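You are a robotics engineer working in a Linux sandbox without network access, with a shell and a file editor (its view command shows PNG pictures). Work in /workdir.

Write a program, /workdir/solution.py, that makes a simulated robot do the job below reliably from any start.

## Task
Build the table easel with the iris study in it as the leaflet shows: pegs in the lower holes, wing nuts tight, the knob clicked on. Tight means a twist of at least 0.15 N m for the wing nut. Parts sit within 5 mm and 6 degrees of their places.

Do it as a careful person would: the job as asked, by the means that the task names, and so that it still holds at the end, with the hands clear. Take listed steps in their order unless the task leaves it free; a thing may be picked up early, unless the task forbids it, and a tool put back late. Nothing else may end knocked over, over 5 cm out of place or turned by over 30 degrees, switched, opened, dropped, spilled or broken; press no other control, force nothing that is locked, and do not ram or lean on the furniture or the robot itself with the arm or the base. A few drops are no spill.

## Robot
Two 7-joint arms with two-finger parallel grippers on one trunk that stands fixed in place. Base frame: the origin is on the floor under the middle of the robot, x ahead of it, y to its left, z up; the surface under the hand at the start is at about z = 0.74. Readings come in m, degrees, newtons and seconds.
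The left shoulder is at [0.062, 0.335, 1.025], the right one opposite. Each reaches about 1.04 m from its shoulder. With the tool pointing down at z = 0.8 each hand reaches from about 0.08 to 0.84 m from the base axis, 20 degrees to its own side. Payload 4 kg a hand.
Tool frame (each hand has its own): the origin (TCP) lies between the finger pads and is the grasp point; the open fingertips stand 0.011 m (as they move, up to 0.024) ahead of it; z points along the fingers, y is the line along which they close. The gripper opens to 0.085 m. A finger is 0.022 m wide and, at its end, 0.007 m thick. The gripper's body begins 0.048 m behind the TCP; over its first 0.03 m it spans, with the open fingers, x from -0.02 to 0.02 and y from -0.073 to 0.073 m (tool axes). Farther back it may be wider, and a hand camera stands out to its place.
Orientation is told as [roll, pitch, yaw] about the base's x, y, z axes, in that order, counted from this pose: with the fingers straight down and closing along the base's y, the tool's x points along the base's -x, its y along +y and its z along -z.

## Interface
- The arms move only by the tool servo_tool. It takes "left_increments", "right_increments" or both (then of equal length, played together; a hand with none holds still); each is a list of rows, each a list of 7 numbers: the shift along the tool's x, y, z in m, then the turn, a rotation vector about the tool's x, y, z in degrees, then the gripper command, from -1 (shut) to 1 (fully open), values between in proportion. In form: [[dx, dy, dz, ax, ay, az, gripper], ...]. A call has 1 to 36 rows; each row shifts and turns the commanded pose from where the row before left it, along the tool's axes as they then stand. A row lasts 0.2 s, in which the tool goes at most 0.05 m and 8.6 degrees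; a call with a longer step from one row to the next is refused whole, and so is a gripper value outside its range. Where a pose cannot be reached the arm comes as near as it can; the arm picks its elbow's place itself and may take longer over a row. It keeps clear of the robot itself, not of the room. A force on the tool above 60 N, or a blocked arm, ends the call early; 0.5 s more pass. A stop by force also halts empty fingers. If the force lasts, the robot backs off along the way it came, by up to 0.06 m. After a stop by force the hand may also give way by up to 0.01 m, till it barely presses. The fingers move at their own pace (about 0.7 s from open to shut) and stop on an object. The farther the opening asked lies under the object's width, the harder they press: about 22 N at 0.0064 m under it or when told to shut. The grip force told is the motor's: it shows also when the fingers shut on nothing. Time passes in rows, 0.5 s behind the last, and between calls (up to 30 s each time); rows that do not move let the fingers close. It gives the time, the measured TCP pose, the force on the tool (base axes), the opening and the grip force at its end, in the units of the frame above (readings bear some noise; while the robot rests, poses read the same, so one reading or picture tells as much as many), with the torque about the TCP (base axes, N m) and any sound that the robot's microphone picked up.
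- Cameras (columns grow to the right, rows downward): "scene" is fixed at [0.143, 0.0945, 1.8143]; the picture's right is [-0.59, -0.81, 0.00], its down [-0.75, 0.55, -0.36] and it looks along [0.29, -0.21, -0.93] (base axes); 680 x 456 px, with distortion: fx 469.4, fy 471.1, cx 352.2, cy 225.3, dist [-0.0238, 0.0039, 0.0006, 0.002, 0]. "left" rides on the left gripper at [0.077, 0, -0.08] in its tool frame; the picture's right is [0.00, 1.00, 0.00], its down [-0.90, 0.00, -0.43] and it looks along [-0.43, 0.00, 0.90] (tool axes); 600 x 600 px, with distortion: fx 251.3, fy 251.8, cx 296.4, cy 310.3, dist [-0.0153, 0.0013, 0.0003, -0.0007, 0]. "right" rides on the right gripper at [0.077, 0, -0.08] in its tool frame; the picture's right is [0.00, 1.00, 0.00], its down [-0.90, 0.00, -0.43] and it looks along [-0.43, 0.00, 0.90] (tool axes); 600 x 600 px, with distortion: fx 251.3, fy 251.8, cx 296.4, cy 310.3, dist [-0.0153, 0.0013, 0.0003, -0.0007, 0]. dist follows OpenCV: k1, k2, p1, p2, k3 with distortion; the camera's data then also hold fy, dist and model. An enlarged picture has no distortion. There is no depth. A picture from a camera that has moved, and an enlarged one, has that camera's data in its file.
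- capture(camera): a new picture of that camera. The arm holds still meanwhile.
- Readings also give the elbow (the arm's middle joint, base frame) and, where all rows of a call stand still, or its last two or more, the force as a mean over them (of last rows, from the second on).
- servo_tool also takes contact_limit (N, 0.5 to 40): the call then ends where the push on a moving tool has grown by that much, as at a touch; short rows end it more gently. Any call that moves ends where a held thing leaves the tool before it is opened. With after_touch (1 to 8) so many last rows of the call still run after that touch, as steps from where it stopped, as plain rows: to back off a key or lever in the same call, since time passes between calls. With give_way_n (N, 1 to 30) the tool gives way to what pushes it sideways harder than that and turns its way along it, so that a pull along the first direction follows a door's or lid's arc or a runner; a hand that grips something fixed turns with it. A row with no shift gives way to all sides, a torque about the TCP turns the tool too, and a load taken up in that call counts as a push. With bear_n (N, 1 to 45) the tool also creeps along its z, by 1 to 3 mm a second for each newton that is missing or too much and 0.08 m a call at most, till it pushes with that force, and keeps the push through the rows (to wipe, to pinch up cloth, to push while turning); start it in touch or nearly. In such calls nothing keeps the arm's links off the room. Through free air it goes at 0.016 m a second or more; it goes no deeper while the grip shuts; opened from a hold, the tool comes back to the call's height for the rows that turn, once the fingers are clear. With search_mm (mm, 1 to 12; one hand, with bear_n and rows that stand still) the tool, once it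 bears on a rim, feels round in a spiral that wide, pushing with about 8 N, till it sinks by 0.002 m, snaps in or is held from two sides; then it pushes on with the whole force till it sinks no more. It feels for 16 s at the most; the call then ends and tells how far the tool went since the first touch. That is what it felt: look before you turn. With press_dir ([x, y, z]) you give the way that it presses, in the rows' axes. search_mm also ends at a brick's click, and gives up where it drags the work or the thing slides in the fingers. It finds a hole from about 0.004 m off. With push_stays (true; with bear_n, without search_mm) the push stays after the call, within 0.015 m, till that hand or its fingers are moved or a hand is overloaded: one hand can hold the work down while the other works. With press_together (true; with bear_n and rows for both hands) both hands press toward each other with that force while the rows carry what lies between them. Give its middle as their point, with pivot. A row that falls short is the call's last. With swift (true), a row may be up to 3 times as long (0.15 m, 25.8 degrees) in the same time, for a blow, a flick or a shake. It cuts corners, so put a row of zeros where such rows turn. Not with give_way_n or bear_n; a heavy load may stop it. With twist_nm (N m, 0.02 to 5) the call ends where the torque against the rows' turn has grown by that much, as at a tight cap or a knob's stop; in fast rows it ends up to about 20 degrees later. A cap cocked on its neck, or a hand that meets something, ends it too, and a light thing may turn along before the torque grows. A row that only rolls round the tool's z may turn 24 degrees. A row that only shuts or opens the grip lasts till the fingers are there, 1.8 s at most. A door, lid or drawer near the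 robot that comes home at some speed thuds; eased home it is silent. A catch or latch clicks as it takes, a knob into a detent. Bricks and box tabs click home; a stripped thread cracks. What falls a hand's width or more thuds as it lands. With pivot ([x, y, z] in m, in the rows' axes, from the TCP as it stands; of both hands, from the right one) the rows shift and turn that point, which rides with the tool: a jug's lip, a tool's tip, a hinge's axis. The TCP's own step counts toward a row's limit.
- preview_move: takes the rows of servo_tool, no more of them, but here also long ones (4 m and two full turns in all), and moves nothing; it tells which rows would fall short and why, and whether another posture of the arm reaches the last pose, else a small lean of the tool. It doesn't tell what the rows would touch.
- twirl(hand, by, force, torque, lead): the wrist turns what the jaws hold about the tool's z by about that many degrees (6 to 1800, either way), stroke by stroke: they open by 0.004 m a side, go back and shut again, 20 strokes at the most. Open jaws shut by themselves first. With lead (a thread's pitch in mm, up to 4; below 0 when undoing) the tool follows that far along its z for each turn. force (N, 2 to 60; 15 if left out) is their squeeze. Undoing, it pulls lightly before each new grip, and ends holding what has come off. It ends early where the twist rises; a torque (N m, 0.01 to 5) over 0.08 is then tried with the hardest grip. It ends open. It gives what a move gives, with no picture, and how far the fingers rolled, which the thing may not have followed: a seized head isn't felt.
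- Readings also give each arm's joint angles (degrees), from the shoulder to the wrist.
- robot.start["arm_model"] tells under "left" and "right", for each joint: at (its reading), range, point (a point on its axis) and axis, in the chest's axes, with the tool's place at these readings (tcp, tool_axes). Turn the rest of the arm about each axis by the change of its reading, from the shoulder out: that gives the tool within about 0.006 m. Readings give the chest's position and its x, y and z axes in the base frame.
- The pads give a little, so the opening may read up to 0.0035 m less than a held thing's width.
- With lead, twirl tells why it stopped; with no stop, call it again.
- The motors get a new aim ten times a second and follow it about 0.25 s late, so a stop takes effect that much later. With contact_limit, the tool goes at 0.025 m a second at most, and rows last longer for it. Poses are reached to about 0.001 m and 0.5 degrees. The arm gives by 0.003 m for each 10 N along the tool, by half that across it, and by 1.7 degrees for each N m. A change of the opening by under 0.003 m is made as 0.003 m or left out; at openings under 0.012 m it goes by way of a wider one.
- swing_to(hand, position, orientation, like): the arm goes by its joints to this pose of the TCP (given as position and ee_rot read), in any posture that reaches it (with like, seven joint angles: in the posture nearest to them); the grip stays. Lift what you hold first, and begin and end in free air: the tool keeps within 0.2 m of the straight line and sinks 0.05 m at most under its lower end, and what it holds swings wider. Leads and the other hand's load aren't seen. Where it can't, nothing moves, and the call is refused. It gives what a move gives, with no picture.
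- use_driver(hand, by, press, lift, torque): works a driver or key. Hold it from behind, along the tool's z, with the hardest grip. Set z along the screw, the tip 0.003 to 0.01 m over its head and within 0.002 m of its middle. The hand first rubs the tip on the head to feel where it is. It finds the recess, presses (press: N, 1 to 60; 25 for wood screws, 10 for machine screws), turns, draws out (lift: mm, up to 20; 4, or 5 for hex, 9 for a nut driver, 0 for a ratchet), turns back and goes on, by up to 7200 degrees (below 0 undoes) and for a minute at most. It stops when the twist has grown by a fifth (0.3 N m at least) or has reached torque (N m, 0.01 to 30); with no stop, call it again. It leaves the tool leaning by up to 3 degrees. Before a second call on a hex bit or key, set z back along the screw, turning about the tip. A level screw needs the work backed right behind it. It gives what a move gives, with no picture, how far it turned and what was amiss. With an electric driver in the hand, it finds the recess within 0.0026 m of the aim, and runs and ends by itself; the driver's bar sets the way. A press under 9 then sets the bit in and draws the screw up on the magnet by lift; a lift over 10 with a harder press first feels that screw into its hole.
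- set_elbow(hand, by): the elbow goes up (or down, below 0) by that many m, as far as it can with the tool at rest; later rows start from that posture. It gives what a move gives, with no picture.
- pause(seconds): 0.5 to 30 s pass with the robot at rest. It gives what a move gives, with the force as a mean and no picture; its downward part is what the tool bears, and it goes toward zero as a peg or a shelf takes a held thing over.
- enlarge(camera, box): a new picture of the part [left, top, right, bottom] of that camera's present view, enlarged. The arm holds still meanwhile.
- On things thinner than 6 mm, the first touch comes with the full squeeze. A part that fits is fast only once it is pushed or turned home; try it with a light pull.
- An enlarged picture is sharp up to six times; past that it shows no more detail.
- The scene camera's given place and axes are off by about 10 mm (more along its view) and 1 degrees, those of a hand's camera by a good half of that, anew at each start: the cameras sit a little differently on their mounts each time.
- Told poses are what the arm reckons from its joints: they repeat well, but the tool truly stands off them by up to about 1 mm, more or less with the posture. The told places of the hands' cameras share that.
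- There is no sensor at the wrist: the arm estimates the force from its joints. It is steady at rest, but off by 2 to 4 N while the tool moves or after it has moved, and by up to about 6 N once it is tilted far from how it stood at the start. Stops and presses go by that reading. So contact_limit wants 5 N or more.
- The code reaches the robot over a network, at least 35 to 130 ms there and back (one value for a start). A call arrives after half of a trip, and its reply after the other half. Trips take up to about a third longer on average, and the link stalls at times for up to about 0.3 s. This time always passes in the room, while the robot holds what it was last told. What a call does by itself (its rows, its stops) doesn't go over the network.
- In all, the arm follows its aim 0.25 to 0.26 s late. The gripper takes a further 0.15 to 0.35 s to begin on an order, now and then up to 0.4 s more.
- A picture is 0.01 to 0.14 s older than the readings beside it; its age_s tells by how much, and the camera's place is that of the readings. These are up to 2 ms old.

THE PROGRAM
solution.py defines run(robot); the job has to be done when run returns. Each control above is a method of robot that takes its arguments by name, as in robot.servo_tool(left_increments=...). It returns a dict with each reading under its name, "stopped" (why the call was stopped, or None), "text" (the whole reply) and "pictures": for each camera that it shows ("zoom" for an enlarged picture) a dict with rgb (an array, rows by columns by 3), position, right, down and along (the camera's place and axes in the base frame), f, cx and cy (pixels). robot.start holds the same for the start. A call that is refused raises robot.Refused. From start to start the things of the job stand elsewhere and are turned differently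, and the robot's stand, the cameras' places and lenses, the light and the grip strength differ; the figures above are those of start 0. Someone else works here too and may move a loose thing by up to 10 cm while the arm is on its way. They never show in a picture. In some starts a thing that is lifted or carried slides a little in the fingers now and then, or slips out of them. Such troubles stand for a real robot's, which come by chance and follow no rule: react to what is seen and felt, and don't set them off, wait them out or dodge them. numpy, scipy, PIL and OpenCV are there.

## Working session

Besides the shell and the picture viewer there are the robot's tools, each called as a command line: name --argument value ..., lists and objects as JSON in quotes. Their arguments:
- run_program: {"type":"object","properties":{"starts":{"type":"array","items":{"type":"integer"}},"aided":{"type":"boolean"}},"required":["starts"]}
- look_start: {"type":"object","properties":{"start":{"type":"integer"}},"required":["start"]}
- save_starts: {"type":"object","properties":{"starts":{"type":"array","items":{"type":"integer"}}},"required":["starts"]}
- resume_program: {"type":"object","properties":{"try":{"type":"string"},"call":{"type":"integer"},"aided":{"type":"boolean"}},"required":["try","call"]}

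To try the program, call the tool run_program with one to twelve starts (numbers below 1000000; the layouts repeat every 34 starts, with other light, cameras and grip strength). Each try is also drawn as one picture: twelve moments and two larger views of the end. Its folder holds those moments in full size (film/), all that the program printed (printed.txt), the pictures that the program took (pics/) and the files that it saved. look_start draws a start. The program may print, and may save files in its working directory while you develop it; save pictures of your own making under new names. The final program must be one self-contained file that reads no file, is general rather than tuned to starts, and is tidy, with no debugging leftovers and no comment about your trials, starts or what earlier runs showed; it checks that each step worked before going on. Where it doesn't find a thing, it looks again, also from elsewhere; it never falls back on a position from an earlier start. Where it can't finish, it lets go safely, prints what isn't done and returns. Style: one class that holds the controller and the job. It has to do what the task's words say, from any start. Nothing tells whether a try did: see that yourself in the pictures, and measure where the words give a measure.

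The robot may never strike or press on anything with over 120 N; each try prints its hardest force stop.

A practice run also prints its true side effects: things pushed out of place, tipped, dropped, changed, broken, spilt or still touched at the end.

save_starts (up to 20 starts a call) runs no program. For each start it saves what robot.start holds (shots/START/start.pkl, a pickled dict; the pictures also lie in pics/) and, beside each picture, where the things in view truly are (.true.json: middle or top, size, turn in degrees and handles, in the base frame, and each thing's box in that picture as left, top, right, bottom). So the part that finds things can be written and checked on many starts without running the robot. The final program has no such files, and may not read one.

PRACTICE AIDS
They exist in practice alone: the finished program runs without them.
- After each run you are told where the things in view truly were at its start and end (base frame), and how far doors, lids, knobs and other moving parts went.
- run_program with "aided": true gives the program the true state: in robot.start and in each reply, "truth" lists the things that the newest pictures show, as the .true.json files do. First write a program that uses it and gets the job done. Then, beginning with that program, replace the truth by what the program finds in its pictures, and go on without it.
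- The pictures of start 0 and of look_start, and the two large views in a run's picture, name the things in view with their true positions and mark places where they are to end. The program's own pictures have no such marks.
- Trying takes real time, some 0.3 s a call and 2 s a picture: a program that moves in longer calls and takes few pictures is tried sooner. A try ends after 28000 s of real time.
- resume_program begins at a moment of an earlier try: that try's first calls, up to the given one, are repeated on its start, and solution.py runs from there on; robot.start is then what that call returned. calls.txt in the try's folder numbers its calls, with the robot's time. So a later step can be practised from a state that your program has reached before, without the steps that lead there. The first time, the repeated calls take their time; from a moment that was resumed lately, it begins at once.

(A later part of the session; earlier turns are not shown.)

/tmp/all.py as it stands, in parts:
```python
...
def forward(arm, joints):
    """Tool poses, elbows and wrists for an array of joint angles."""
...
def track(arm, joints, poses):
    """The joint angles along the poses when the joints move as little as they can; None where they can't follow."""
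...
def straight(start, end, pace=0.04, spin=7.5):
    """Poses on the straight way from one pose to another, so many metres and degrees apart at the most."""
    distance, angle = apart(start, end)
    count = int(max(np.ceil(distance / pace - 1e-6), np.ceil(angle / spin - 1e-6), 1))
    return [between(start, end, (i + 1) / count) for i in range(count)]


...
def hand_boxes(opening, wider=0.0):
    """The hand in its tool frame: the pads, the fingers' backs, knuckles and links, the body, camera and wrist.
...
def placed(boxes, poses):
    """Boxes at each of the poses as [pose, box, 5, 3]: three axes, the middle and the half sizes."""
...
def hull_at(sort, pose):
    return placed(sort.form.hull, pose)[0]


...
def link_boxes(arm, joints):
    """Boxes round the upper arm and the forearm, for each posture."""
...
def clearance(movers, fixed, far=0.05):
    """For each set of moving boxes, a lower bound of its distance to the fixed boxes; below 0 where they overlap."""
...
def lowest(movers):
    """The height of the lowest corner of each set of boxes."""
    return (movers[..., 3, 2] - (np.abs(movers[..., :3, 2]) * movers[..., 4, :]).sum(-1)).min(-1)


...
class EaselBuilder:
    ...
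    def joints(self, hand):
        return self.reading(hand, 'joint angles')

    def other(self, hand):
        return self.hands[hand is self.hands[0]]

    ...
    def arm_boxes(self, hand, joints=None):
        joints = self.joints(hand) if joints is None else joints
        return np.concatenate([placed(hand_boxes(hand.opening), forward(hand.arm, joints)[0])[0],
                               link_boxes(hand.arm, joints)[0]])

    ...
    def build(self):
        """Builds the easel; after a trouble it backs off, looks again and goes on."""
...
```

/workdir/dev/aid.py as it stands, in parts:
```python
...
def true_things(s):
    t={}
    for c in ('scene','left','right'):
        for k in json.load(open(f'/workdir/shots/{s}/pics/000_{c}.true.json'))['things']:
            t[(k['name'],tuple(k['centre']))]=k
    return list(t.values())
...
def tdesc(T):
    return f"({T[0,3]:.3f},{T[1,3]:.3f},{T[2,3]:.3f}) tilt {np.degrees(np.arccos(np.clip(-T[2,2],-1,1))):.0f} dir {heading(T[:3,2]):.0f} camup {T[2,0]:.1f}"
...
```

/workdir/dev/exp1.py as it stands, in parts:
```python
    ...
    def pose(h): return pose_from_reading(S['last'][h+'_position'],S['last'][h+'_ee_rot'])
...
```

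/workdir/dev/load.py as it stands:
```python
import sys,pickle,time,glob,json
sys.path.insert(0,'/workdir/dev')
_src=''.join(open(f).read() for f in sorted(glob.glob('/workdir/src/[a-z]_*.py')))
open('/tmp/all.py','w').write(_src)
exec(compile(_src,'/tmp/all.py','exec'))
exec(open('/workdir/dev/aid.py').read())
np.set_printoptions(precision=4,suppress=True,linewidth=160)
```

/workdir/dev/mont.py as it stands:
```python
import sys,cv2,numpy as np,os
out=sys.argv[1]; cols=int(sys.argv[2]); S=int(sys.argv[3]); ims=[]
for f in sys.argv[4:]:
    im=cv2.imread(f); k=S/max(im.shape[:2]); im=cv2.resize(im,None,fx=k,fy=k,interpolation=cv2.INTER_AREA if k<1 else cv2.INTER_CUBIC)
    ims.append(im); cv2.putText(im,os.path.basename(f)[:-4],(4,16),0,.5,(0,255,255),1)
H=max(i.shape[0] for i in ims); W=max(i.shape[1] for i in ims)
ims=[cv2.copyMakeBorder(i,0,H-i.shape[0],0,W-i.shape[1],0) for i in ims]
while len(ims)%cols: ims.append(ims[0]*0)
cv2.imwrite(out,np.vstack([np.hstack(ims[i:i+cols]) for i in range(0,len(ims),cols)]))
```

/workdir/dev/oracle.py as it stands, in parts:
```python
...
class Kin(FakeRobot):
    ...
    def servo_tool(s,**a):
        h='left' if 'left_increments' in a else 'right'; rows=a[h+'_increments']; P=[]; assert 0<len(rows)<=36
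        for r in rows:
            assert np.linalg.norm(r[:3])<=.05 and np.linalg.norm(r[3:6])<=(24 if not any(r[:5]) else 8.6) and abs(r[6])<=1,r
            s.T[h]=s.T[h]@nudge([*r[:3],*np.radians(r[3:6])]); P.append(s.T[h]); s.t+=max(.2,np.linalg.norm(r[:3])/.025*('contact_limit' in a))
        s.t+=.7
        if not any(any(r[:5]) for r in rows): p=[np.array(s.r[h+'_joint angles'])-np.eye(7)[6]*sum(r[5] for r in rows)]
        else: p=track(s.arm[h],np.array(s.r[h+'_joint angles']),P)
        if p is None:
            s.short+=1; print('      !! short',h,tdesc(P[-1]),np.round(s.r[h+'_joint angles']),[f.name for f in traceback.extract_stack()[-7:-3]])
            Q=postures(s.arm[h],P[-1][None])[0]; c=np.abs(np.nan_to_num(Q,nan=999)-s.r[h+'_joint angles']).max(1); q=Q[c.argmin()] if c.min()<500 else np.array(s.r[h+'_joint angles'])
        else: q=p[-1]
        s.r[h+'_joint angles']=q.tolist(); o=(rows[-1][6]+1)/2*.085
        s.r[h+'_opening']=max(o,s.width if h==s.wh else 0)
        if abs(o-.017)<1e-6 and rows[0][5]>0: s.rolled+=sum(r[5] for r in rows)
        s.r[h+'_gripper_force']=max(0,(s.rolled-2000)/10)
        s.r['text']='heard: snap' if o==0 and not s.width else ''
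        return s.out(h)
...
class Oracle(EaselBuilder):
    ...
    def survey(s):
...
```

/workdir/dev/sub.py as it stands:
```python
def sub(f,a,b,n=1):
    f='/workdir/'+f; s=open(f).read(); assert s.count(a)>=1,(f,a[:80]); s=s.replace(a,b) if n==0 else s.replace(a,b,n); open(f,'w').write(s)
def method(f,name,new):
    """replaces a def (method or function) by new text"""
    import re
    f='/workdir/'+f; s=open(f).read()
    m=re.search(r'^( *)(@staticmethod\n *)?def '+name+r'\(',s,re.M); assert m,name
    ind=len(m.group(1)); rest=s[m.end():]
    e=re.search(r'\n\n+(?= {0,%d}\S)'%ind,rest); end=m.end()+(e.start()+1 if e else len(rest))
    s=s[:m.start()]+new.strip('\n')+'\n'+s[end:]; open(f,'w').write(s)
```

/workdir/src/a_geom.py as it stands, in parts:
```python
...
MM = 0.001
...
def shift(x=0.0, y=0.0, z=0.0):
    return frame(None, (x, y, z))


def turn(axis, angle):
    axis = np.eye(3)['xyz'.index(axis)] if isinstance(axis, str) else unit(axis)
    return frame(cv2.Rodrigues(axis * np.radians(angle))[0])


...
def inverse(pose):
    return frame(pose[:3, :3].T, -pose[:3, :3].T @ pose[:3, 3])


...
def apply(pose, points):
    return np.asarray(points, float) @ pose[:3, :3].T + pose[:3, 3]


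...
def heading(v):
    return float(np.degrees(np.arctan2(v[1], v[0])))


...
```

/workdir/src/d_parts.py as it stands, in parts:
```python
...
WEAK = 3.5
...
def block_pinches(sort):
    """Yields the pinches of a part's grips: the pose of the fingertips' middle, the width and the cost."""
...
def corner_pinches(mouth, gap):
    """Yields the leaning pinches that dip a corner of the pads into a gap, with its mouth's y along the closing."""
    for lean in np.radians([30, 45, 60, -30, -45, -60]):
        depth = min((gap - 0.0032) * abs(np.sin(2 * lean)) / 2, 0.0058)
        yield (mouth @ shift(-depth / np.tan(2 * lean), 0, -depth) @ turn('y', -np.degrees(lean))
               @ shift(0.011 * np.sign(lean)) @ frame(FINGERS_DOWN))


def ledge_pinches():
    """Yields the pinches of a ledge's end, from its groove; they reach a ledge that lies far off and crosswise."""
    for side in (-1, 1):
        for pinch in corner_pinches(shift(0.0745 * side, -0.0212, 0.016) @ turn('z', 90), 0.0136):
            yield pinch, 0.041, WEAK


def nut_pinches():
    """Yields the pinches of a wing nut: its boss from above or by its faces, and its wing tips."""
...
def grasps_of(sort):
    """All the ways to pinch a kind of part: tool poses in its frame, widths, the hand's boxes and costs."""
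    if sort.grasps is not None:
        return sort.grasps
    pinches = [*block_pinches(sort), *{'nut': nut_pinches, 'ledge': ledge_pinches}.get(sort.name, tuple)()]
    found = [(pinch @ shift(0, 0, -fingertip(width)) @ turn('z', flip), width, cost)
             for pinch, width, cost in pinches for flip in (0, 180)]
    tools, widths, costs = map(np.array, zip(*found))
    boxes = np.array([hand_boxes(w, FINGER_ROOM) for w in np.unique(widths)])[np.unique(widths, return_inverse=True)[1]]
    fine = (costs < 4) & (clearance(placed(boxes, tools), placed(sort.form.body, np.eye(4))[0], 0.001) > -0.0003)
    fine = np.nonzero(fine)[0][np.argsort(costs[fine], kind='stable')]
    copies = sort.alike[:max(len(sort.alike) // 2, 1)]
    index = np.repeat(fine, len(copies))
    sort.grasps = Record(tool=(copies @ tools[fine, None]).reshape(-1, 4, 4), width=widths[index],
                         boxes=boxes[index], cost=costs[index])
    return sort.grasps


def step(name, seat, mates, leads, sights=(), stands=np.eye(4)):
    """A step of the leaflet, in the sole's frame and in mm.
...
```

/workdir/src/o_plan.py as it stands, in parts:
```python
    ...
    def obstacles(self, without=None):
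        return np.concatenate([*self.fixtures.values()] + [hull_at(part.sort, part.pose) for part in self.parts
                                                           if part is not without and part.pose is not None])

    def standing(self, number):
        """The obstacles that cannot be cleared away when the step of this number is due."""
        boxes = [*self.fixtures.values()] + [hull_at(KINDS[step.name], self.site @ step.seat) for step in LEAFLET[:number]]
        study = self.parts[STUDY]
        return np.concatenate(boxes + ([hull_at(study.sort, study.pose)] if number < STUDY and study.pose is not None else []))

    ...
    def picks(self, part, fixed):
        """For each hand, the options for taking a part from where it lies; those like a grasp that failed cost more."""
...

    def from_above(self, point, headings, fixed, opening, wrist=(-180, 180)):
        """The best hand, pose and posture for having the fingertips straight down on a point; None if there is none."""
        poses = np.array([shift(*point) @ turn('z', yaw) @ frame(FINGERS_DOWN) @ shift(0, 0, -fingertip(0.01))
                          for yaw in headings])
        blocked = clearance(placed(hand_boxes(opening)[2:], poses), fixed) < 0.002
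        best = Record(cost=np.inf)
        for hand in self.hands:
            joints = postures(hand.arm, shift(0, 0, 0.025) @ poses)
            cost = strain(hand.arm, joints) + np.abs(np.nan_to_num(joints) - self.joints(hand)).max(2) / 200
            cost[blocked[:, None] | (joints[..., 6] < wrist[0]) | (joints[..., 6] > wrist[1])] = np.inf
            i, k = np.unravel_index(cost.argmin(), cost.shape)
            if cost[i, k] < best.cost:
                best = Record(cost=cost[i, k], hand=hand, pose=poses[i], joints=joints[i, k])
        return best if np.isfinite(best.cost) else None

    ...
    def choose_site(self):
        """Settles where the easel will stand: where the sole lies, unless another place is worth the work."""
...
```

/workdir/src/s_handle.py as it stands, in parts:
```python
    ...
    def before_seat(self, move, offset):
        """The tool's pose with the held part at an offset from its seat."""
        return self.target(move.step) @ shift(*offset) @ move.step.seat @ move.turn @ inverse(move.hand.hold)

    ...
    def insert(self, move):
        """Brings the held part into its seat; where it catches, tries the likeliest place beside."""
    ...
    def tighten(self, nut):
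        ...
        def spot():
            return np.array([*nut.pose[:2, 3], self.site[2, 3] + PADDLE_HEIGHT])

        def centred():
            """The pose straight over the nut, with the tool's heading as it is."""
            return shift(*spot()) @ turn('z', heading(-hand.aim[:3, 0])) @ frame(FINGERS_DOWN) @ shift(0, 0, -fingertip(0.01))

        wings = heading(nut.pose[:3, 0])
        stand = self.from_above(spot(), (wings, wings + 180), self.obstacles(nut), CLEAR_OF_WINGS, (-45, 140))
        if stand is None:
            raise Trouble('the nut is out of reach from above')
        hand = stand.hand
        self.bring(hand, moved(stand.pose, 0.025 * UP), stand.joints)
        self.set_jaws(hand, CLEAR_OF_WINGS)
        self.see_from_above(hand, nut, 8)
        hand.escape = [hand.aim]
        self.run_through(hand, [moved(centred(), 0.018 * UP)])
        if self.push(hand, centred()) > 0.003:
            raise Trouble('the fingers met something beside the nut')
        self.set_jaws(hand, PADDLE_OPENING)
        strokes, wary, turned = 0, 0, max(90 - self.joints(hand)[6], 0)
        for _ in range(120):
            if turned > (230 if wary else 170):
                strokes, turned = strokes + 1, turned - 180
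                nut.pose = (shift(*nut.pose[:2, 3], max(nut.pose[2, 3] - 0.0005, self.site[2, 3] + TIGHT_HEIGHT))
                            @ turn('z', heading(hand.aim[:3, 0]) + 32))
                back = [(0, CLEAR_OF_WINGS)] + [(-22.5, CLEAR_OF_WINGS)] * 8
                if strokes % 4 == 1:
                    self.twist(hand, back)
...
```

```bash
cd /workdir && export OMP_NUM_THREADS=1; cat /tmp/c1.txt | tail -3 | cut -c1-400; (python3 dev/oracle.py 11,12,13,14,15,16,17,18,19,20,21,22 > /tmp/c1.txt 2>&1 &) ; python3 dev/oracle.py 23,24,25,26,27,28,29,30,31,32,33,8 > /tmp/c2.txt 2>&1; sleep 15; cat /tmp/c1.txt /tmp/c2.txt | uniq -c | grep -v "is built"
```

```text
With 0 parts in place: there is no way to bring the sole to its seat.
Not done: sole, foot, foot, upright, upright, peg, peg, trough, ledge, rail, nut, nut, mast, study, clamp, knob.
== 8 site [0.56 0.13] -30 t=444 calls=242 swings=7 short=0 cpu=24 foot>:r1.3 upright>:r2.8 mast>:l3.9 trough>:l1.8 upright>:r5.9 nut>:r1.5 upright>:l3.0 foot>:r1.5 trough>:l1.6 foot>:r2.4 foot>:r1.3 clamp>:r1.2 clamp>:r0.9 peg>:r2.8 nut>:r2.6 nut>:r1.3 rail>:r3.0 peg>:r2.4 nut>:r0.6 peg>:r2.7 rail>:r2.9 knob>:r1.6 knob>:r1.5
      1       !! short left (0.595,0.061,0.969) tilt 0 dir 124 camup 0.0 [ 15.  46. -28.  55.  20.  82.  90.] ['advance', 'tighten', 'tighten', 'run_through']
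      2       !! short left (0.595,0.061,0.969) tilt 0 dir 124 camup 0.0 [ 51.  77. 120.  58. -95. 122. -59.] ['advance', 'tighten', 'tighten', 'run_through']
      1       !! short left (0.595,0.061,0.999) tilt 0 dir 124 camup -0.0 [  51.   77.  120.   58.  -95.  122. -239.] ['advance', 'tighten', 'tighten', 'run_through']
     10 With 11 parts in place: there is no way to bring the nut to its seat.
      1 Not done: nut, mast, study, clamp, knob.
      1 == 11 site [0.56 0.  ] -120 t=572 calls=285 swings=15 short=4 cpu=18 foot>:r1.1 nut>:r2.8 knob>:r2.2 sole:l0.8 foot:r0.4 foot:r1.2 upright>:r2.6 upright:l2.6 upright>:l2.7 upright:r1.5 peg:l2.4 peg:l2.5 trough:l0.6* ledge>:r5.0 ledge:l4.5* rail:r1.5* nut:l1.0*
      1 == 12 site [ 0.59 -0.  ] -105 t=908 calls=463 swings=14 short=0 cpu=27 foot>:l2.5 foot>:r0.8 sole:r0.7 foot:r0.5 foot:r1.2 upright:r2.7 upright>:r2.5 upright:l1.9 peg:r3.6 peg:r2.9 trough:l0.7* rail>:r2.4 rail>:r2.2 clamp>:r0.3 clamp>:r0.2 mast>:l2.8 mast>:l1.9 nut>:l1.5 ledge>:r5.2 ledge:r3.3* rail:r1.2* nut:l0.9* nut:l2.6* mast:l2.2* study:l1.4** clamp:l0.6 knob:r1.5
      1 == 13 site [0.59 0.02] -120 t=758 calls=371 swings=20 short=0 cpu=15 sole:r0.5 foot:r0.6 foot:r0.8 upright:l3.4 upright>:r3.0 upright:r1.8 peg:l2.6 peg:l2.6 trough:l0.7* ledge:r2.8* rail:r1.6* nut:r1.4* nut:l5.2 mast>:l2.6 mast:r2.5** study:l1.6** clamp:r1.1* knob:r1.5
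      1 == 14 site [ 0.61 -0.07] -60 t=816 calls=411 swings=15 short=0 cpu=16 foot>:r0.7 sole:r0.3 foot:r0.2 foot:r0.8 upright:l2.2 upright>:r2.8 upright:r2.4 peg:r2.5 peg:r2.5 trough>:l3.3 trough:l0.6* ledge:l3.8* rail:r1.7* nut>:r1.7 nut:l1.5* nut>:r1.9 nut:r1.3 mast>:l2.5 mast:l2.1** study:l1.1** clamp:r1.6* knob:r1.7
      1       !! short left (0.534,0.003,0.969) tilt 0 dir -179 camup -0.0 [ 14.  48. -48.  62.  34.  83.  90.] ['advance', 'tighten', 'tighten', 'run_through']
      1       !! short left (0.534,0.003,0.999) tilt 0 dir -179 camup 0.0 [  65.   57.   80.   65.  -56.   96. -237.] ['advance', 'tighten', 'tighten', 'run_through']
      1       !! short left (0.634,0.103,0.969) tilt 0 dir -118 camup -0.0 [ 35.  48.  34.  51. -25.  86.  90.] ['advance', 'tighten', 'tighten', 'run_through']
      1 == 15 site [0.58 0.05] 45 t=806 calls=387 swings=6 short=3 cpu=14 peg>:r3.0 nut>:r1.8 clamp>:l0.5 foot:r0.7 foot:l0.8 upright:l3.0 upright>:r3.1 upright:l2.5 peg:r2.7 peg:r2.7 trough:l1.0* ledge>:r7.9 ledge:r3.3* rail:r1.6* nut:r0.8* nut:l2.7* mast:l2.5* study:l2.1** clamp:l0.8 knob:r1.4
      1 == 16 site [0.56 0.  ] -60 t=778 calls=397 swings=14 short=0 cpu=16 foot>:r0.4 nut>:l2.4 clamp>:l0.4 knob>:l1.9 sole:l0.4 foot:r0.8 foot:r0.9 upright:l2.2 upright>:r3.3 upright:l2.8 peg:r2.6 peg:r3.2 trough:l1.1* ledge:r4.8* rail:r2.0* nut:r0.8* nut:r1.5* mast:l2.3** study:l1.2** clamp:l0.7 knob:l1.5
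      1 == 17 site [ 0.5  -0.18] -4 t=774 calls=370 swings=10 short=0 cpu=15 peg>:r3.7 foot:r0.5 foot:r1.1 upright:r2.1 upright:r1.9 peg:r3.3 peg:r3.7* trough:r1.8* ledge>:r4.2 ledge:l3.8* rail:r1.9* nut:l1.6* nut:l2.8* mast>:l1.8 mast:l2.4* study:r2.2* clamp:r0.7* knob:r1.0
      1       !! short left (0.597,0.049,0.969) tilt 0 dir -31 camup -0.0 [ 50.  52.  60.  55. -43.  91.  90.] ['advance', 'tighten', 'tighten', 'run_through']
      1 == 18 site [0.54 0.01] -145 t=764 calls=379 swings=15 short=1 cpu=14 peg>:l2.9 nut>:l1.8 knob>:r2.0 foot:l0.7 foot:l0.7 upright:l2.2 upright>:r4.1 upright:r2.7 peg:l2.7 peg:r3.2 trough:l0.7* ledge:r3.1* rail:r1.5* nut:l1.0* nut:r3.0* mast:l2.2* study:l1.8* clamp:l0.9 knob:r1.5
      1 == 19 site [ 0.64 -0.15] -45 t=773 calls=382 swings=12 short=0 cpu=13 foot>:r3.2 sole:r0.4 foot:r0.1 foot:l1.0 upright:r3.3 upright>:r4.6 upright:r2.8 peg:r2.7 peg:r2.3 trough:r1.0* ledge:r2.8* rail:r1.5* nut:l2.0* nut>:r1.8 nut:r1.5* mast:l2.9** study:l1.5** clamp:r1.3* knob:r1.5
      1       !! short left (0.593,0.147,0.969) tilt 0 dir 18 camup 0.0 [26. 38. 13. 67. -8. 76. 90.] ['advance', 'tighten', 'tighten', 'run_through']
      1 == 20 site [0.59 0.08] -93 t=724 calls=372 swings=15 short=1 cpu=13 peg>:r2.4 nut>:l4.6 foot:l0.5 foot:l1.2 upright:l3.4 upright>:r3.8 upright:l1.9 peg:l2.2 peg:l2.4 trough:l0.9* ledge>:r5.9 ledge:r2.3* rail:r1.9* nut:l1.4* nut:r1.2* mast:l2.1* study:l1.2** clamp:l1.2 knob:l1.3
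      1 With 12 parts in place: the mast cannot be seated as it sits in the fingers.
      1 == 21 site [ 0.56 -0.05] -60 t=770 calls=385 swings=15 short=0 cpu=17 foot>:l0.4 nut>:r2.2 sole:r0.4 foot:l0.4 foot:r0.6 upright:l2.1 upright>:r3.3 upright:r2.7 peg:r2.5 peg:l2.5 trough:l0.9* ledge:r3.1* rail:r1.2* nut:l0.7* nut:r1.6* mast:l2.5 mast:l4.3* study:l1.4** clamp:r1.1 knob:r1.2
      1 == 22 site [ 0.64 -0.1 ] -45 t=758 calls=383 swings=11 short=0 cpu=16 rail>:r2.1 nut>:r2.2 foot:r0.8 foot:r4.9 upright:r4.3 upright>:r2.7 upright:r2.1 peg:r2.3 peg:r2.1 trough:r0.9* ledge>:r4.3 ledge:r3.4* rail:r1.3* nut:r0.8* nut:r1.7* mast>:l2.0 mast:l2.1** study:l1.1** clamp:r1.4 knob:r1.6
      1 == 23 site [ 0.58 -0.1 ] 0 t=800 calls=392 swings=13 short=0 cpu=19 peg>:r2.5 peg>:r3.3 clamp>:r0.8 sole:r0.6 foot:r0.8 foot:r4.7 upright:l2.0 upright>:r2.2 upright:r2.0 peg:r3.0 peg:r3.5 trough:r0.9* ledge:r3.7* rail:r1.1* nut:l1.8* nut:r2.3* mast:l2.1 study:l1.5** clamp:r1.4* knob:r1.2
      1 == 24 site [ 0.61 -0.1 ] -30 t=780 calls=396 swings=8 short=0 cpu=17 peg>:r2.6 nut>:r3.6 nut>:r3.8 sole:r0.5 foot:r0.2 foot:r0.4 upright:l2.3 upright>:r3.9 upright:r2.6 peg:r2.3 peg:r3.2 trough:r0.8* ledge>:r7.2 ledge:l3.5* rail:r1.1* nut:r0.7* nut:r1.4* mast:l2.4* study:l1.6** clamp:r1.3* knob:r1.5
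      1       !! short left (0.550,0.036,0.999) tilt 0 dir 39 camup -0.0 [  31.   39.    0.   64.   -0.   77. -227.] ['advance', 'tighten', 'tighten', 'run_through']
      1 == 25 site [ 0.59 -0.02] -60 t=781 calls=390 swings=10 short=1 cpu=18 nut>:r1.1 clamp>:r0.5 sole:r1.4 foot:r0.3 foot:l0.7 upright:l2.0 upright>:r3.1 upright:l2.5 peg:r2.5 peg:r2.4 trough:l1.1* ledge:r3.3* rail:r1.0* nut:l0.9* nut>:r1.3 nut:r1.5* mast:l2.3* study:l1.3** clamp:r0.7 knob:r1.9
      1 == 26 site [ 0.64 -0.11] -75 t=751 calls=379 swings=16 short=0 cpu=11 foot:l0.5 foot:r0.7 upright:l2.1 upright>:r3.0 upright:l2.4 peg:r2.6 peg:r2.2 trough:l0.9* ledge>:r6.3 ledge:r2.8* rail:r1.2* nut:r2.1* nut>:r2.8 nut:r2.1* mast:l2.4* study:l1.2** clamp:r1.1* knob:r2.1
      1 == 27 site [ 0.64 -0.12] -44 t=785 calls=380 swings=15 short=0 cpu=12 peg>:r2.5 foot:l0.5 foot:r0.5 nut>:r1.7 upright:r3.3 upright>:r3.1 upright:r2.5 peg:r2.4 peg:l2.4 trough:r1.1* ledge>:r4.6 ledge:r3.4* rail:r1.4* nut:r1.9* nut:r1.4* mast:l2.9* study:r1.3** clamp:r1.0* knob:r1.8
      1 == 28 site [ 0.61 -0.1 ] -90 t=772 calls=384 swings=14 short=0 cpu=16 foot>:r1.0 nut>:r1.5 sole:r0.5 foot:r0.3 foot:r0.7 upright:l1.9 upright>:r2.9 upright:l2.5 peg:r2.6 peg:r2.5* trough:l1.0* ledge:r2.5* rail:r1.6* nut:r1.0* nut>:r4.8 nut:r1.5* mast:l2.3* study:l1.3** clamp:r0.8 knob:r1.2
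     10 With 5 parts in place: the left arm finds no free way.
      1 While clearing away: the left arm finds no free way.
      1 Not done: peg, peg, trough, ledge, rail, nut, nut, mast, study, clamp, knob.
      1 == 29 site [0.56 0.08] -135 t=196 calls=96 swings=7 short=0 cpu=28 foot>:l1.2 sole:r2.5 foot:l1.0 foot:l0.8 upright:l2.4 upright>:r5.9 upright:l6.1 peg:l2.8 peg:l2.8 peg:l2.8 peg:l2.8 peg:l2.8 peg:l2.8 peg:l2.8 peg:l2.8 peg:l2.8 peg:l2.8
      1       !! short left (0.559,0.174,0.969) tilt 0 dir 15 camup 0.0 [  1.  36. -30.  76.  18.  73.  90.] ['advance', 'tighten', 'tighten', 'run_through']
      1       !! short left (0.559,0.174,0.999) tilt 0 dir 15 camup -0.0 [  55.   63.  100.   78.  -65.  104. -212.] ['advance', 'tighten', 'tighten', 'run_through']
      1 == 30 site [0.51 0.12] -135 t=761 calls=374 swings=16 short=2 cpu=16 foot>:l2.2 upright>:l2.7 sole:l0.7 foot:l1.0 foot:l2.3 upright:l2.6 upright>:r4.2 upright:l3.1 peg:l2.8 peg:l2.7 trough:l0.7* ledge:l4.8* rail:r1.3* nut:l1.7* nut:r1.8* mast:l2.1* study:l1.3* clamp:l1.4 knob:l1.4
      1       !! short left (0.649,0.000,0.969) tilt 0 dir 0 camup 0.0 [ 33.  60.  20.  23. -18.  98.  90.] ['advance', 'tighten', 'tighten', 'run_through']
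      2       !! short left (0.649,0.000,0.969) tilt 0 dir 0 camup 0.0 [  29.   60.    0.   23. -180.  -98.   42.] ['advance', 'tighten', 'tighten', 'run_through']
      1       !! short left (0.649,0.000,0.999) tilt 0 dir 0 camup 0.0 [  29.   60.    0.   23. -180.  -98. -138.] ['advance', 'tighten', 'tighten', 'run_through']
      1 == 31 site [0.6  0.05] -48 t=762 calls=376 swings=18 short=4 cpu=13 foot:r1.0 foot:l0.8 upright:l2.0 upright>:r2.7 upright:r2.7 peg:r2.4 peg:r2.6 trough:l1.0* ledge>:r8.4 ledge:l5.2* rail:r2.6* nut:l2.5* nut:r2.2* mast>:l4.4 mast:l2.9* study:l1.8** clamp:r1.3* knob:l1.6
      1 == 32 site [ 0.52 -0.15] -85 t=741 calls=368 swings=14 short=0 cpu=16 knob>:r3.0 foot:r0.2 foot:r0.6 upright:l2.2 upright>:r2.5 upright:l2.3 peg:l2.7 peg:l3.4 trough:l0.9* ledge:r3.0* rail:r1.9* nut:r1.6* nut:r1.8* mast>:l2.4 mast:l2.2* study:l1.1** clamp:r1.2* knob:r1.5
      1       !! short left (0.605,0.033,0.999) tilt 0 dir 128 camup 0.0 [  40.   48.   30.   50.  -22.   86. -193.] ['advance', 'tighten', 'tighten', 'run_through']
      1 == 33 site [ 0.62 -0.04] -75 t=722 calls=347 swings=8 short=1 cpu=13 foot:l0.3 foot:r1.5 upright:l1.8 upright>:r2.6 upright:l1.8 peg:r2.6 peg:r2.3 trough:l0.9* ledge:r2.8* rail:r3.1* nut:l1.7* nut:r3.3 mast:l2.8* study:l1.1** clamp:l1.5* knob:l1.6
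     10 With 0 parts in place: there is no way to bring the sole to its seat.
      1 Not done: sole, foot, foot, upright, upright, peg, peg, trough, ledge, rail, nut, nut, mast, study, clamp, knob.
      1 == 8 site [0.56 0.13] -30 t=444 calls=242 swings=7 short=0 cpu=28 foot>:r1.3 upright>:r2.8 mast>:l3.9 trough>:l1.8 upright>:r5.9 nut>:r1.5 upright>:l3.0 foot>:r1.5 trough>:l1.6 foot>:r2.4 foot>:r1.3 clamp>:r1.2 clamp>:r0.9 peg>:r2.8 nut>:r2.6 nut>:r1.3 rail>:r3.0 peg>:r2.4 nut>:r0.6 peg>:r2.7 rail>:r2.9 knob>:r1.6 knob>:r1.5
```

```bash
cd /workdir && export OMP_NUM_THREADS=1; python3 - <<'EOF'
src=open('/workdir/dev/oracle.py').read().split("if __name__")[0]; exec(src)
s=Oracle(Kin(8)); s.n=8; s.t0=time.time(); s.log=[]; s.verbose=True
print([h.arm.signs for h in s.hands],s.hands[0].arm.range)
s.survey(); s.choose_site()
p=s.parts[0]
for k in s.picks(p,s.standing(0)): print(len(k.index),k.cost[:,0].min(initial=99))
for k in s.picks(p,s.obstacles(p)): print(len(k.index),k.cost[:,0].min(initial=99))
for o in s.parts[1:]: print(o.name,round(clearance(hull_at(p.sort,p.pose)[None],hull_at(o.sort,o.pose),.2)[0],3),end=' ')
EOF
python3 dev/mont.py /tmp/m.png 2 680 shots/8/pics/000_scene.png shots/11/pics/000_scene.png
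```

```text
[array([-1.,  1.,  1.,  1.,  1.,  1.,  1.]), array([ 1.,  1., -1.,  1., -1.,  1., -1.])] [[-175.  175.]
 [-126.  126.]
 [-175.  175.]
 [   2.  145.]
 [-175.  175.]
 [-117.  117.]
 [-175.  175.]]
      site [0.711 0.06 ] -44 64.5 budget inf
      site [0.711 0.06 ] 136 90.8 budget 65.3
      site [0.535 0.1  ] -75 3.7 budget 60.4
      site [ 0.61  -0.025] -45 3.8 budget 3.7
      site [0.635 0.05 ] -45 31.7 budget 5.3
      site [ 0.635 -0.025] -135 30.0 budget 4.5
      site [0.56  0.075] -150 3.9 budget 4.5
      site [0.51  0.175] -135 3.2 budget 3.1
      site [0.585 0.15 ] -120 3.9 budget 3.9
      site [0.56  0.125] -30 3.8 budget 3.9
0 99.0
0 99.0
0 99.0
0 99.0
foot 0.022 foot 0.064 upright 0.08 upright 0.025 peg 0.143 peg 0.079 trough 0.17 ledge 0.2 rail 0.109 nut 0.186 nut 0.064 mast 0.133 study 0.041 clamp 0.143 knob 0.146 
```

View /tmp/m.png

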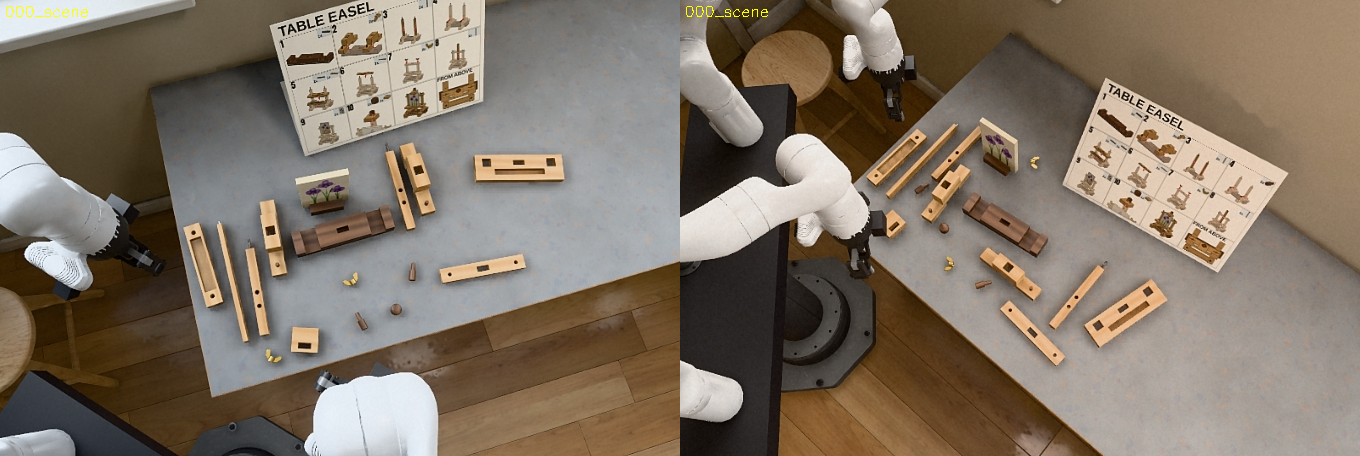

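```bash
cd /workdir && export OMP_NUM_THREADS=1; grep -h "hold" -B3 runs/0*/printed.txt 2>/dev/null | grep -i "sole" | head -5; python3 - <<'EOF'
src=open('/workdir/dev/oracle.py').read().split("if __name__")[0]; exec(src)
print([k for k in true_things(8) if 'sole' in k['name']])
for n in (11,27):
    s=Oracle(Kin(n)); s.n=n; s.t0=time.time(); s.log=[]; s.verbose=True
    s.survey()
    st=s.parts[13]
    for p in s.parts[10:12]:
        L=inverse(st.pose)@p.pose
        print(p.pose[:3,3],'in study frame',L[:3,3],'wing',heading(L[:3,0]),'axis',heading(L[:3,2]),[apply(inverse(st.pose),h.arm.shoulder) for h in s.hands])
EOF
grep -il "sole" runs/*/printed.txt | tail -5; grep -h -i "sole.*F\b\|weigh" runs/*/printed.txt | head
```

```text
[{'name': 'weighted easel sole', 'centre': [0.711, 0.06, 0.754], 'size': [0.21, 0.05, 0.028], 'yaw': -44.0, 'tilt': 0, 'foot_top_z': [0.74, 0.768], 'box': [342, 345, 450, 428]}]
[ 0.5706 -0.0732  0.7465] in study frame [ 0.0759 -0.2791  0.0005] wing -62.000000000000014 axis -152.0 [array([-0.5735, -0.3211,  0.2787]), array([-0.1319, -0.8116,  0.2787])]
[0.7755 0.1758 0.7465] in study frame [0.0616 0.043  0.0005] wing 114.00000000000001 axis 24.0 [array([-0.5735, -0.3211,  0.2787]), array([-0.1319, -0.8116,  0.2787])]
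[ 0.536  -0.2254  0.7465] in study frame [ 0.1014 -0.2186  0.0005] wing -149.00000000000003 axis 121.0 [array([-0.6294, -0.2389,  0.2789]), array([-0.1165, -0.6543,  0.2789])]
[ 0.7589 -0.1283  0.7465] in study frame [0.1663 0.0158 0.0005] wing -163.99999999999997 axis 106.00000000000003 [array([-0.6294, -0.2389,  0.2789]), array([-0.1165, -0.6543,  0.2789])]
runs/017_start0/printed.txt
runs/019_start0/printed.txt
runs/032_start0/printed.txt
runs/040_start0/printed.txt
runs/040_start1/printed.txt
[{'name': 'weighted easel sole', 'centre': [0.571, -0.091, 0.754], 'size': [0.21, 0.05, 0.028], 'yaw': -50.0, 'tilt': 0, 'foot_top_z': [0.74, 0.768]}, {'name': 'easel foot', 'centre': [0.534, -0.295, 0.766], 'size': [0.03, 0.16, 0.052], 'yaw': -141.0, 'tilt': 0, 'foot_top_z': [0.74, 0.792]}, {'name': 'easel upright', 'centre': [0.498, 0.057, 0.749], 'size': [0.018, 0.018, 0.201], 'yaw': -57.0, 'tilt': 90, 'foot_top_z': [0.74, 0.758]}, {'name': 'ledge peg', 'centre': [0.487, -0.183, 0.747], 'size': [0.014, 0.014, 0.037], 'yaw': -22.0, 'tilt': 90, 'foot_top_z': [0.738, 0.755]}, {'name': 'easel foot', 'centre': [0.747, -0.188, 0.766], 'size': [0.03, 0.16, 0.052], 'yaw': -30.0, 'tilt': 0, 'foot_top_z': [0.74, 0.792]}, {'name': 'easel upright', 'centre': [0.798, -0.235, 0.749], 'size': [0.018, 0.018, 0.201], 'yaw': -48.0, 'tilt': 90, 'foot_top_z': [0.74, 0.758]}, {'name': 'ledge peg', 'centre': [0.633, -0.25, 0.747], 'size': [0.014, 0.014, 0.037], 'yaw': -54.0, 'tilt': 90, 'foot_top_z': [0.738, 0.755]}, {'name': 'picture ledge', 'centre': [0.883, -0.347, 0.748], 'size': [0.19, 0.058, 0.016], 'yaw': 164.0, 'tilt': 0, 'foot_top_z': [0.74, 0.756]}, {'name': 'top rail', 'centre': [0.756, -0.433, 0.746], 'size': [0.176, 0.029, 0.012], 'yaw': 108.0, 'tilt': 0, 'foot_top_z': [0.74, 0.752]},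 {'name': 'easel mast', 'centre': [0.471, 0.109, 0.752], 'size': [0.024, 0.01, 0.257], 'yaw': -136.0, 'tilt': 90, 'foot_top_z': [0.74, 0.764]}, {'name': 'iris study', 'centre': [0.713, 0.032, 0.819], 'size': [0.1, 0.012, 0.147], 'yaw': -54.0, 'tilt': 0, 'foot_top_z': [0.746, 0.893]}, {'name': 'picture clamp', 'centre': [0.45, -0.098, 0.749], 'size': [0.052, 0.047, 0.018], 'yaw': -40.0, 'tilt': 0, 'foot_top_z': [0.74, 0.758]}, {'name': 'brush trough', 'centre': [0.412, 0.109, 0.748], 'size': [0.176, 0.034, 0.016], 'yaw': 46.0, 'tilt': 0, 'foot_top_z': [0.74, 0.756]}, {'name': 'wing nut', 'centre': [0.358, -0.067, 0.746], 'size': [0.034, 0.013, 0.018], 'yaw': 119.0, 'tilt': 90, 'foot_top_z': [0.74, 0.753]}, {'name': 'wing nut', 'centre': [0.656, -0.031, 0.746], 'size': [0.034, 0.013, 0.018], 'yaw': 155.0, 'tilt': 90, 'foot_top_z': [0.74, 0.753]}, {'name': 'mast knob', 'centre': [0.294, -0.016, 0.748], 'size': [0.022, 0.022, 0.016], 'yaw': 111.0, 'tilt': 0, 'foot_top_z': [0.74, 0.756]}]
[107]   true {'name': 'weighted easel sole', 'centre': [0.485, -0.125, 0.754], 'yaw': -90.0, 'tilt': 0, 'foot_top_z': [0.74, 0.768]}
[155]   true {'name': 'weighted easel sole', 'centre': [0.485, -0.125, 0.754], 'yaw': -90.0, 'tilt': 0, 'foot_top_z': [0.74, 0.768]}
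[684]   true {'name': 'weighted easel sole', 'centre': [0.486, -0.125, 0.754], 'yaw': -90.0, 'tilt': 0, 'foot_top_z': [0.74, 0.768]}
```

```bash
cd /workdir && export OMP_NUM_THREADS=1; python3 - <<'EOF'
import sys; sys.path.insert(0,'/workdir/dev')
from sub import *
sub('dev/oracle.py',"-np.eye(7)[6]*sum(r[5] for r in rows)]","+np.eye(7)[6]*s.arm[h].signs[6]*sum(r[5] for r in rows)]")
sub('src/o_plan.py',"""            cost[blocked[:, None] | (joints[..., 6] < wrist[0]) | (joints[..., 6] > wrist[1])] = np.inf""",
"""            roll = joints[..., 6] * hand.arm.signs[6]
            cost[blocked[:, None] | (roll < rolls[0]) | (roll > rolls[1])] = np.inf""")
sub('src/o_plan.py',"opening, wrist=(-180, 180)):","opening, rolls=(-180, 180)):")
sub('src/s_handle.py',"CLEAR_OF_WINGS, (-45, 140))","CLEAR_OF_WINGS, (-140, 45))")
sub('src/s_handle.py',"max(90 - self.joints(hand)[6], 0)","max(90 + self.joints(hand)[6] * hand.arm.signs[6], 0)")
method('src/d_parts.py','ledge_pinches','''
def wall_pinches(x, y, z, gap, width):
    """Yields the pinches, lengthwise, from a gap in a part's top; they serve where a plain one is out of reach."""
    for side in (-1, 1):
        for pinch in corner_pinches(shift(side * x * MM, y * MM, z * MM) @ turn('z', 90), gap * MM):
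            yield pinch, width * MM, WEAK
''')
sub('src/d_parts.py',"""    pinches = [*block_pinches(sort), *{'nut': nut_pinches, 'ledge': ledge_pinches}.get(sort.name, tuple)()]
""","""    special = {'nut': nut_pinches(), 'ledge': wall_pinches(74.5, -21.2, 16, 13.6, 41), 'sole': wall_pinches(33.5, 0, 28, 11, 42)}
    pinches = [*block_pinches(sort), *special.get(sort.name, ())]
""")
EOF
cat > dev/dbg2.py <<'EOF'
src=open('/workdir/dev/oracle.py').read().split("if __name__")[0]; exec(src)
n=int(sys.argv[1])
class D(Oracle):
    def travel(s,hand,pose,joints):
        try: return super().travel(hand,pose,joints)
        except Trouble:
            fixed = np.concatenate([s.obstacles(hand.load), s.arm_boxes(s.other(hand))])
            for q in (s.joints(hand),joints):
                T=forward(hand.arm,q)[0]; B=placed(hand_boxes(hand.opening),T)[0]
                print(hand.name,q.round(),tdesc(T),'open',hand.opening,clearance(B[:,None],fixed).round(3),clearance(link_boxes(hand.arm,q)[0][:,None],fixed), lowest(B[None])-s.height)
            print([f.name for f in traceback.extract_stack()]); raise SystemExit
    def approach(s,m):
        try: super().approach(m)
        except Trouble:
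            hand=m.hand; step=m.step
            way = [s.before_seat(m, offset) for offset in (*step.leads[::-1], (0, 0, 0))]
            print(clearance(placed(hand_boxes(hand.width), way), s.obstacles(m.part)),s.joints(hand).round(),m.place.round(),[track(hand.arm,s.joints(hand),straight(hand.aim,w)) is None for w in way], track(hand.arm,s.joints(hand),straight(hand.aim,way[-1])))
            raise SystemExit
s=D(Kin(n)); s.n=n; s.t0=time.time(); s.log=[]; s.verbose=False
s.build()
EOF
(python3 dev/dbg2.py 21 > /tmp/o2.txt 2>&1 &); python3 dev/dbg2.py 29; sleep 5; cat /tmp/o2.txt
```

```text
left [  -1.   80.  -20.  140. -138.  107. -140.] (0.490,0.046,0.874) tilt 90 dir -45 camup 1.0 open 0.021 [0.001 0.002 0.008 0.009 0.034 0.034 0.05  0.05  0.05  0.05  0.05  0.05  0.05  0.05  0.038] [0.05   0.0299] [0.0747]
left [ 40.  43. -20.  88.  35.  57.  65.] (0.442,-0.027,0.838) tilt 15 dir 39 camup -0.3 open 0.021 [0.05 0.05 0.05 0.05 0.05 0.05 0.05 0.05 0.05 0.05 0.04 0.05 0.05 0.05 0.05] [0.05 0.05] [0.0724]
['<module>', 'build', 'advance', 'pick', 'pick', 'travel']
```

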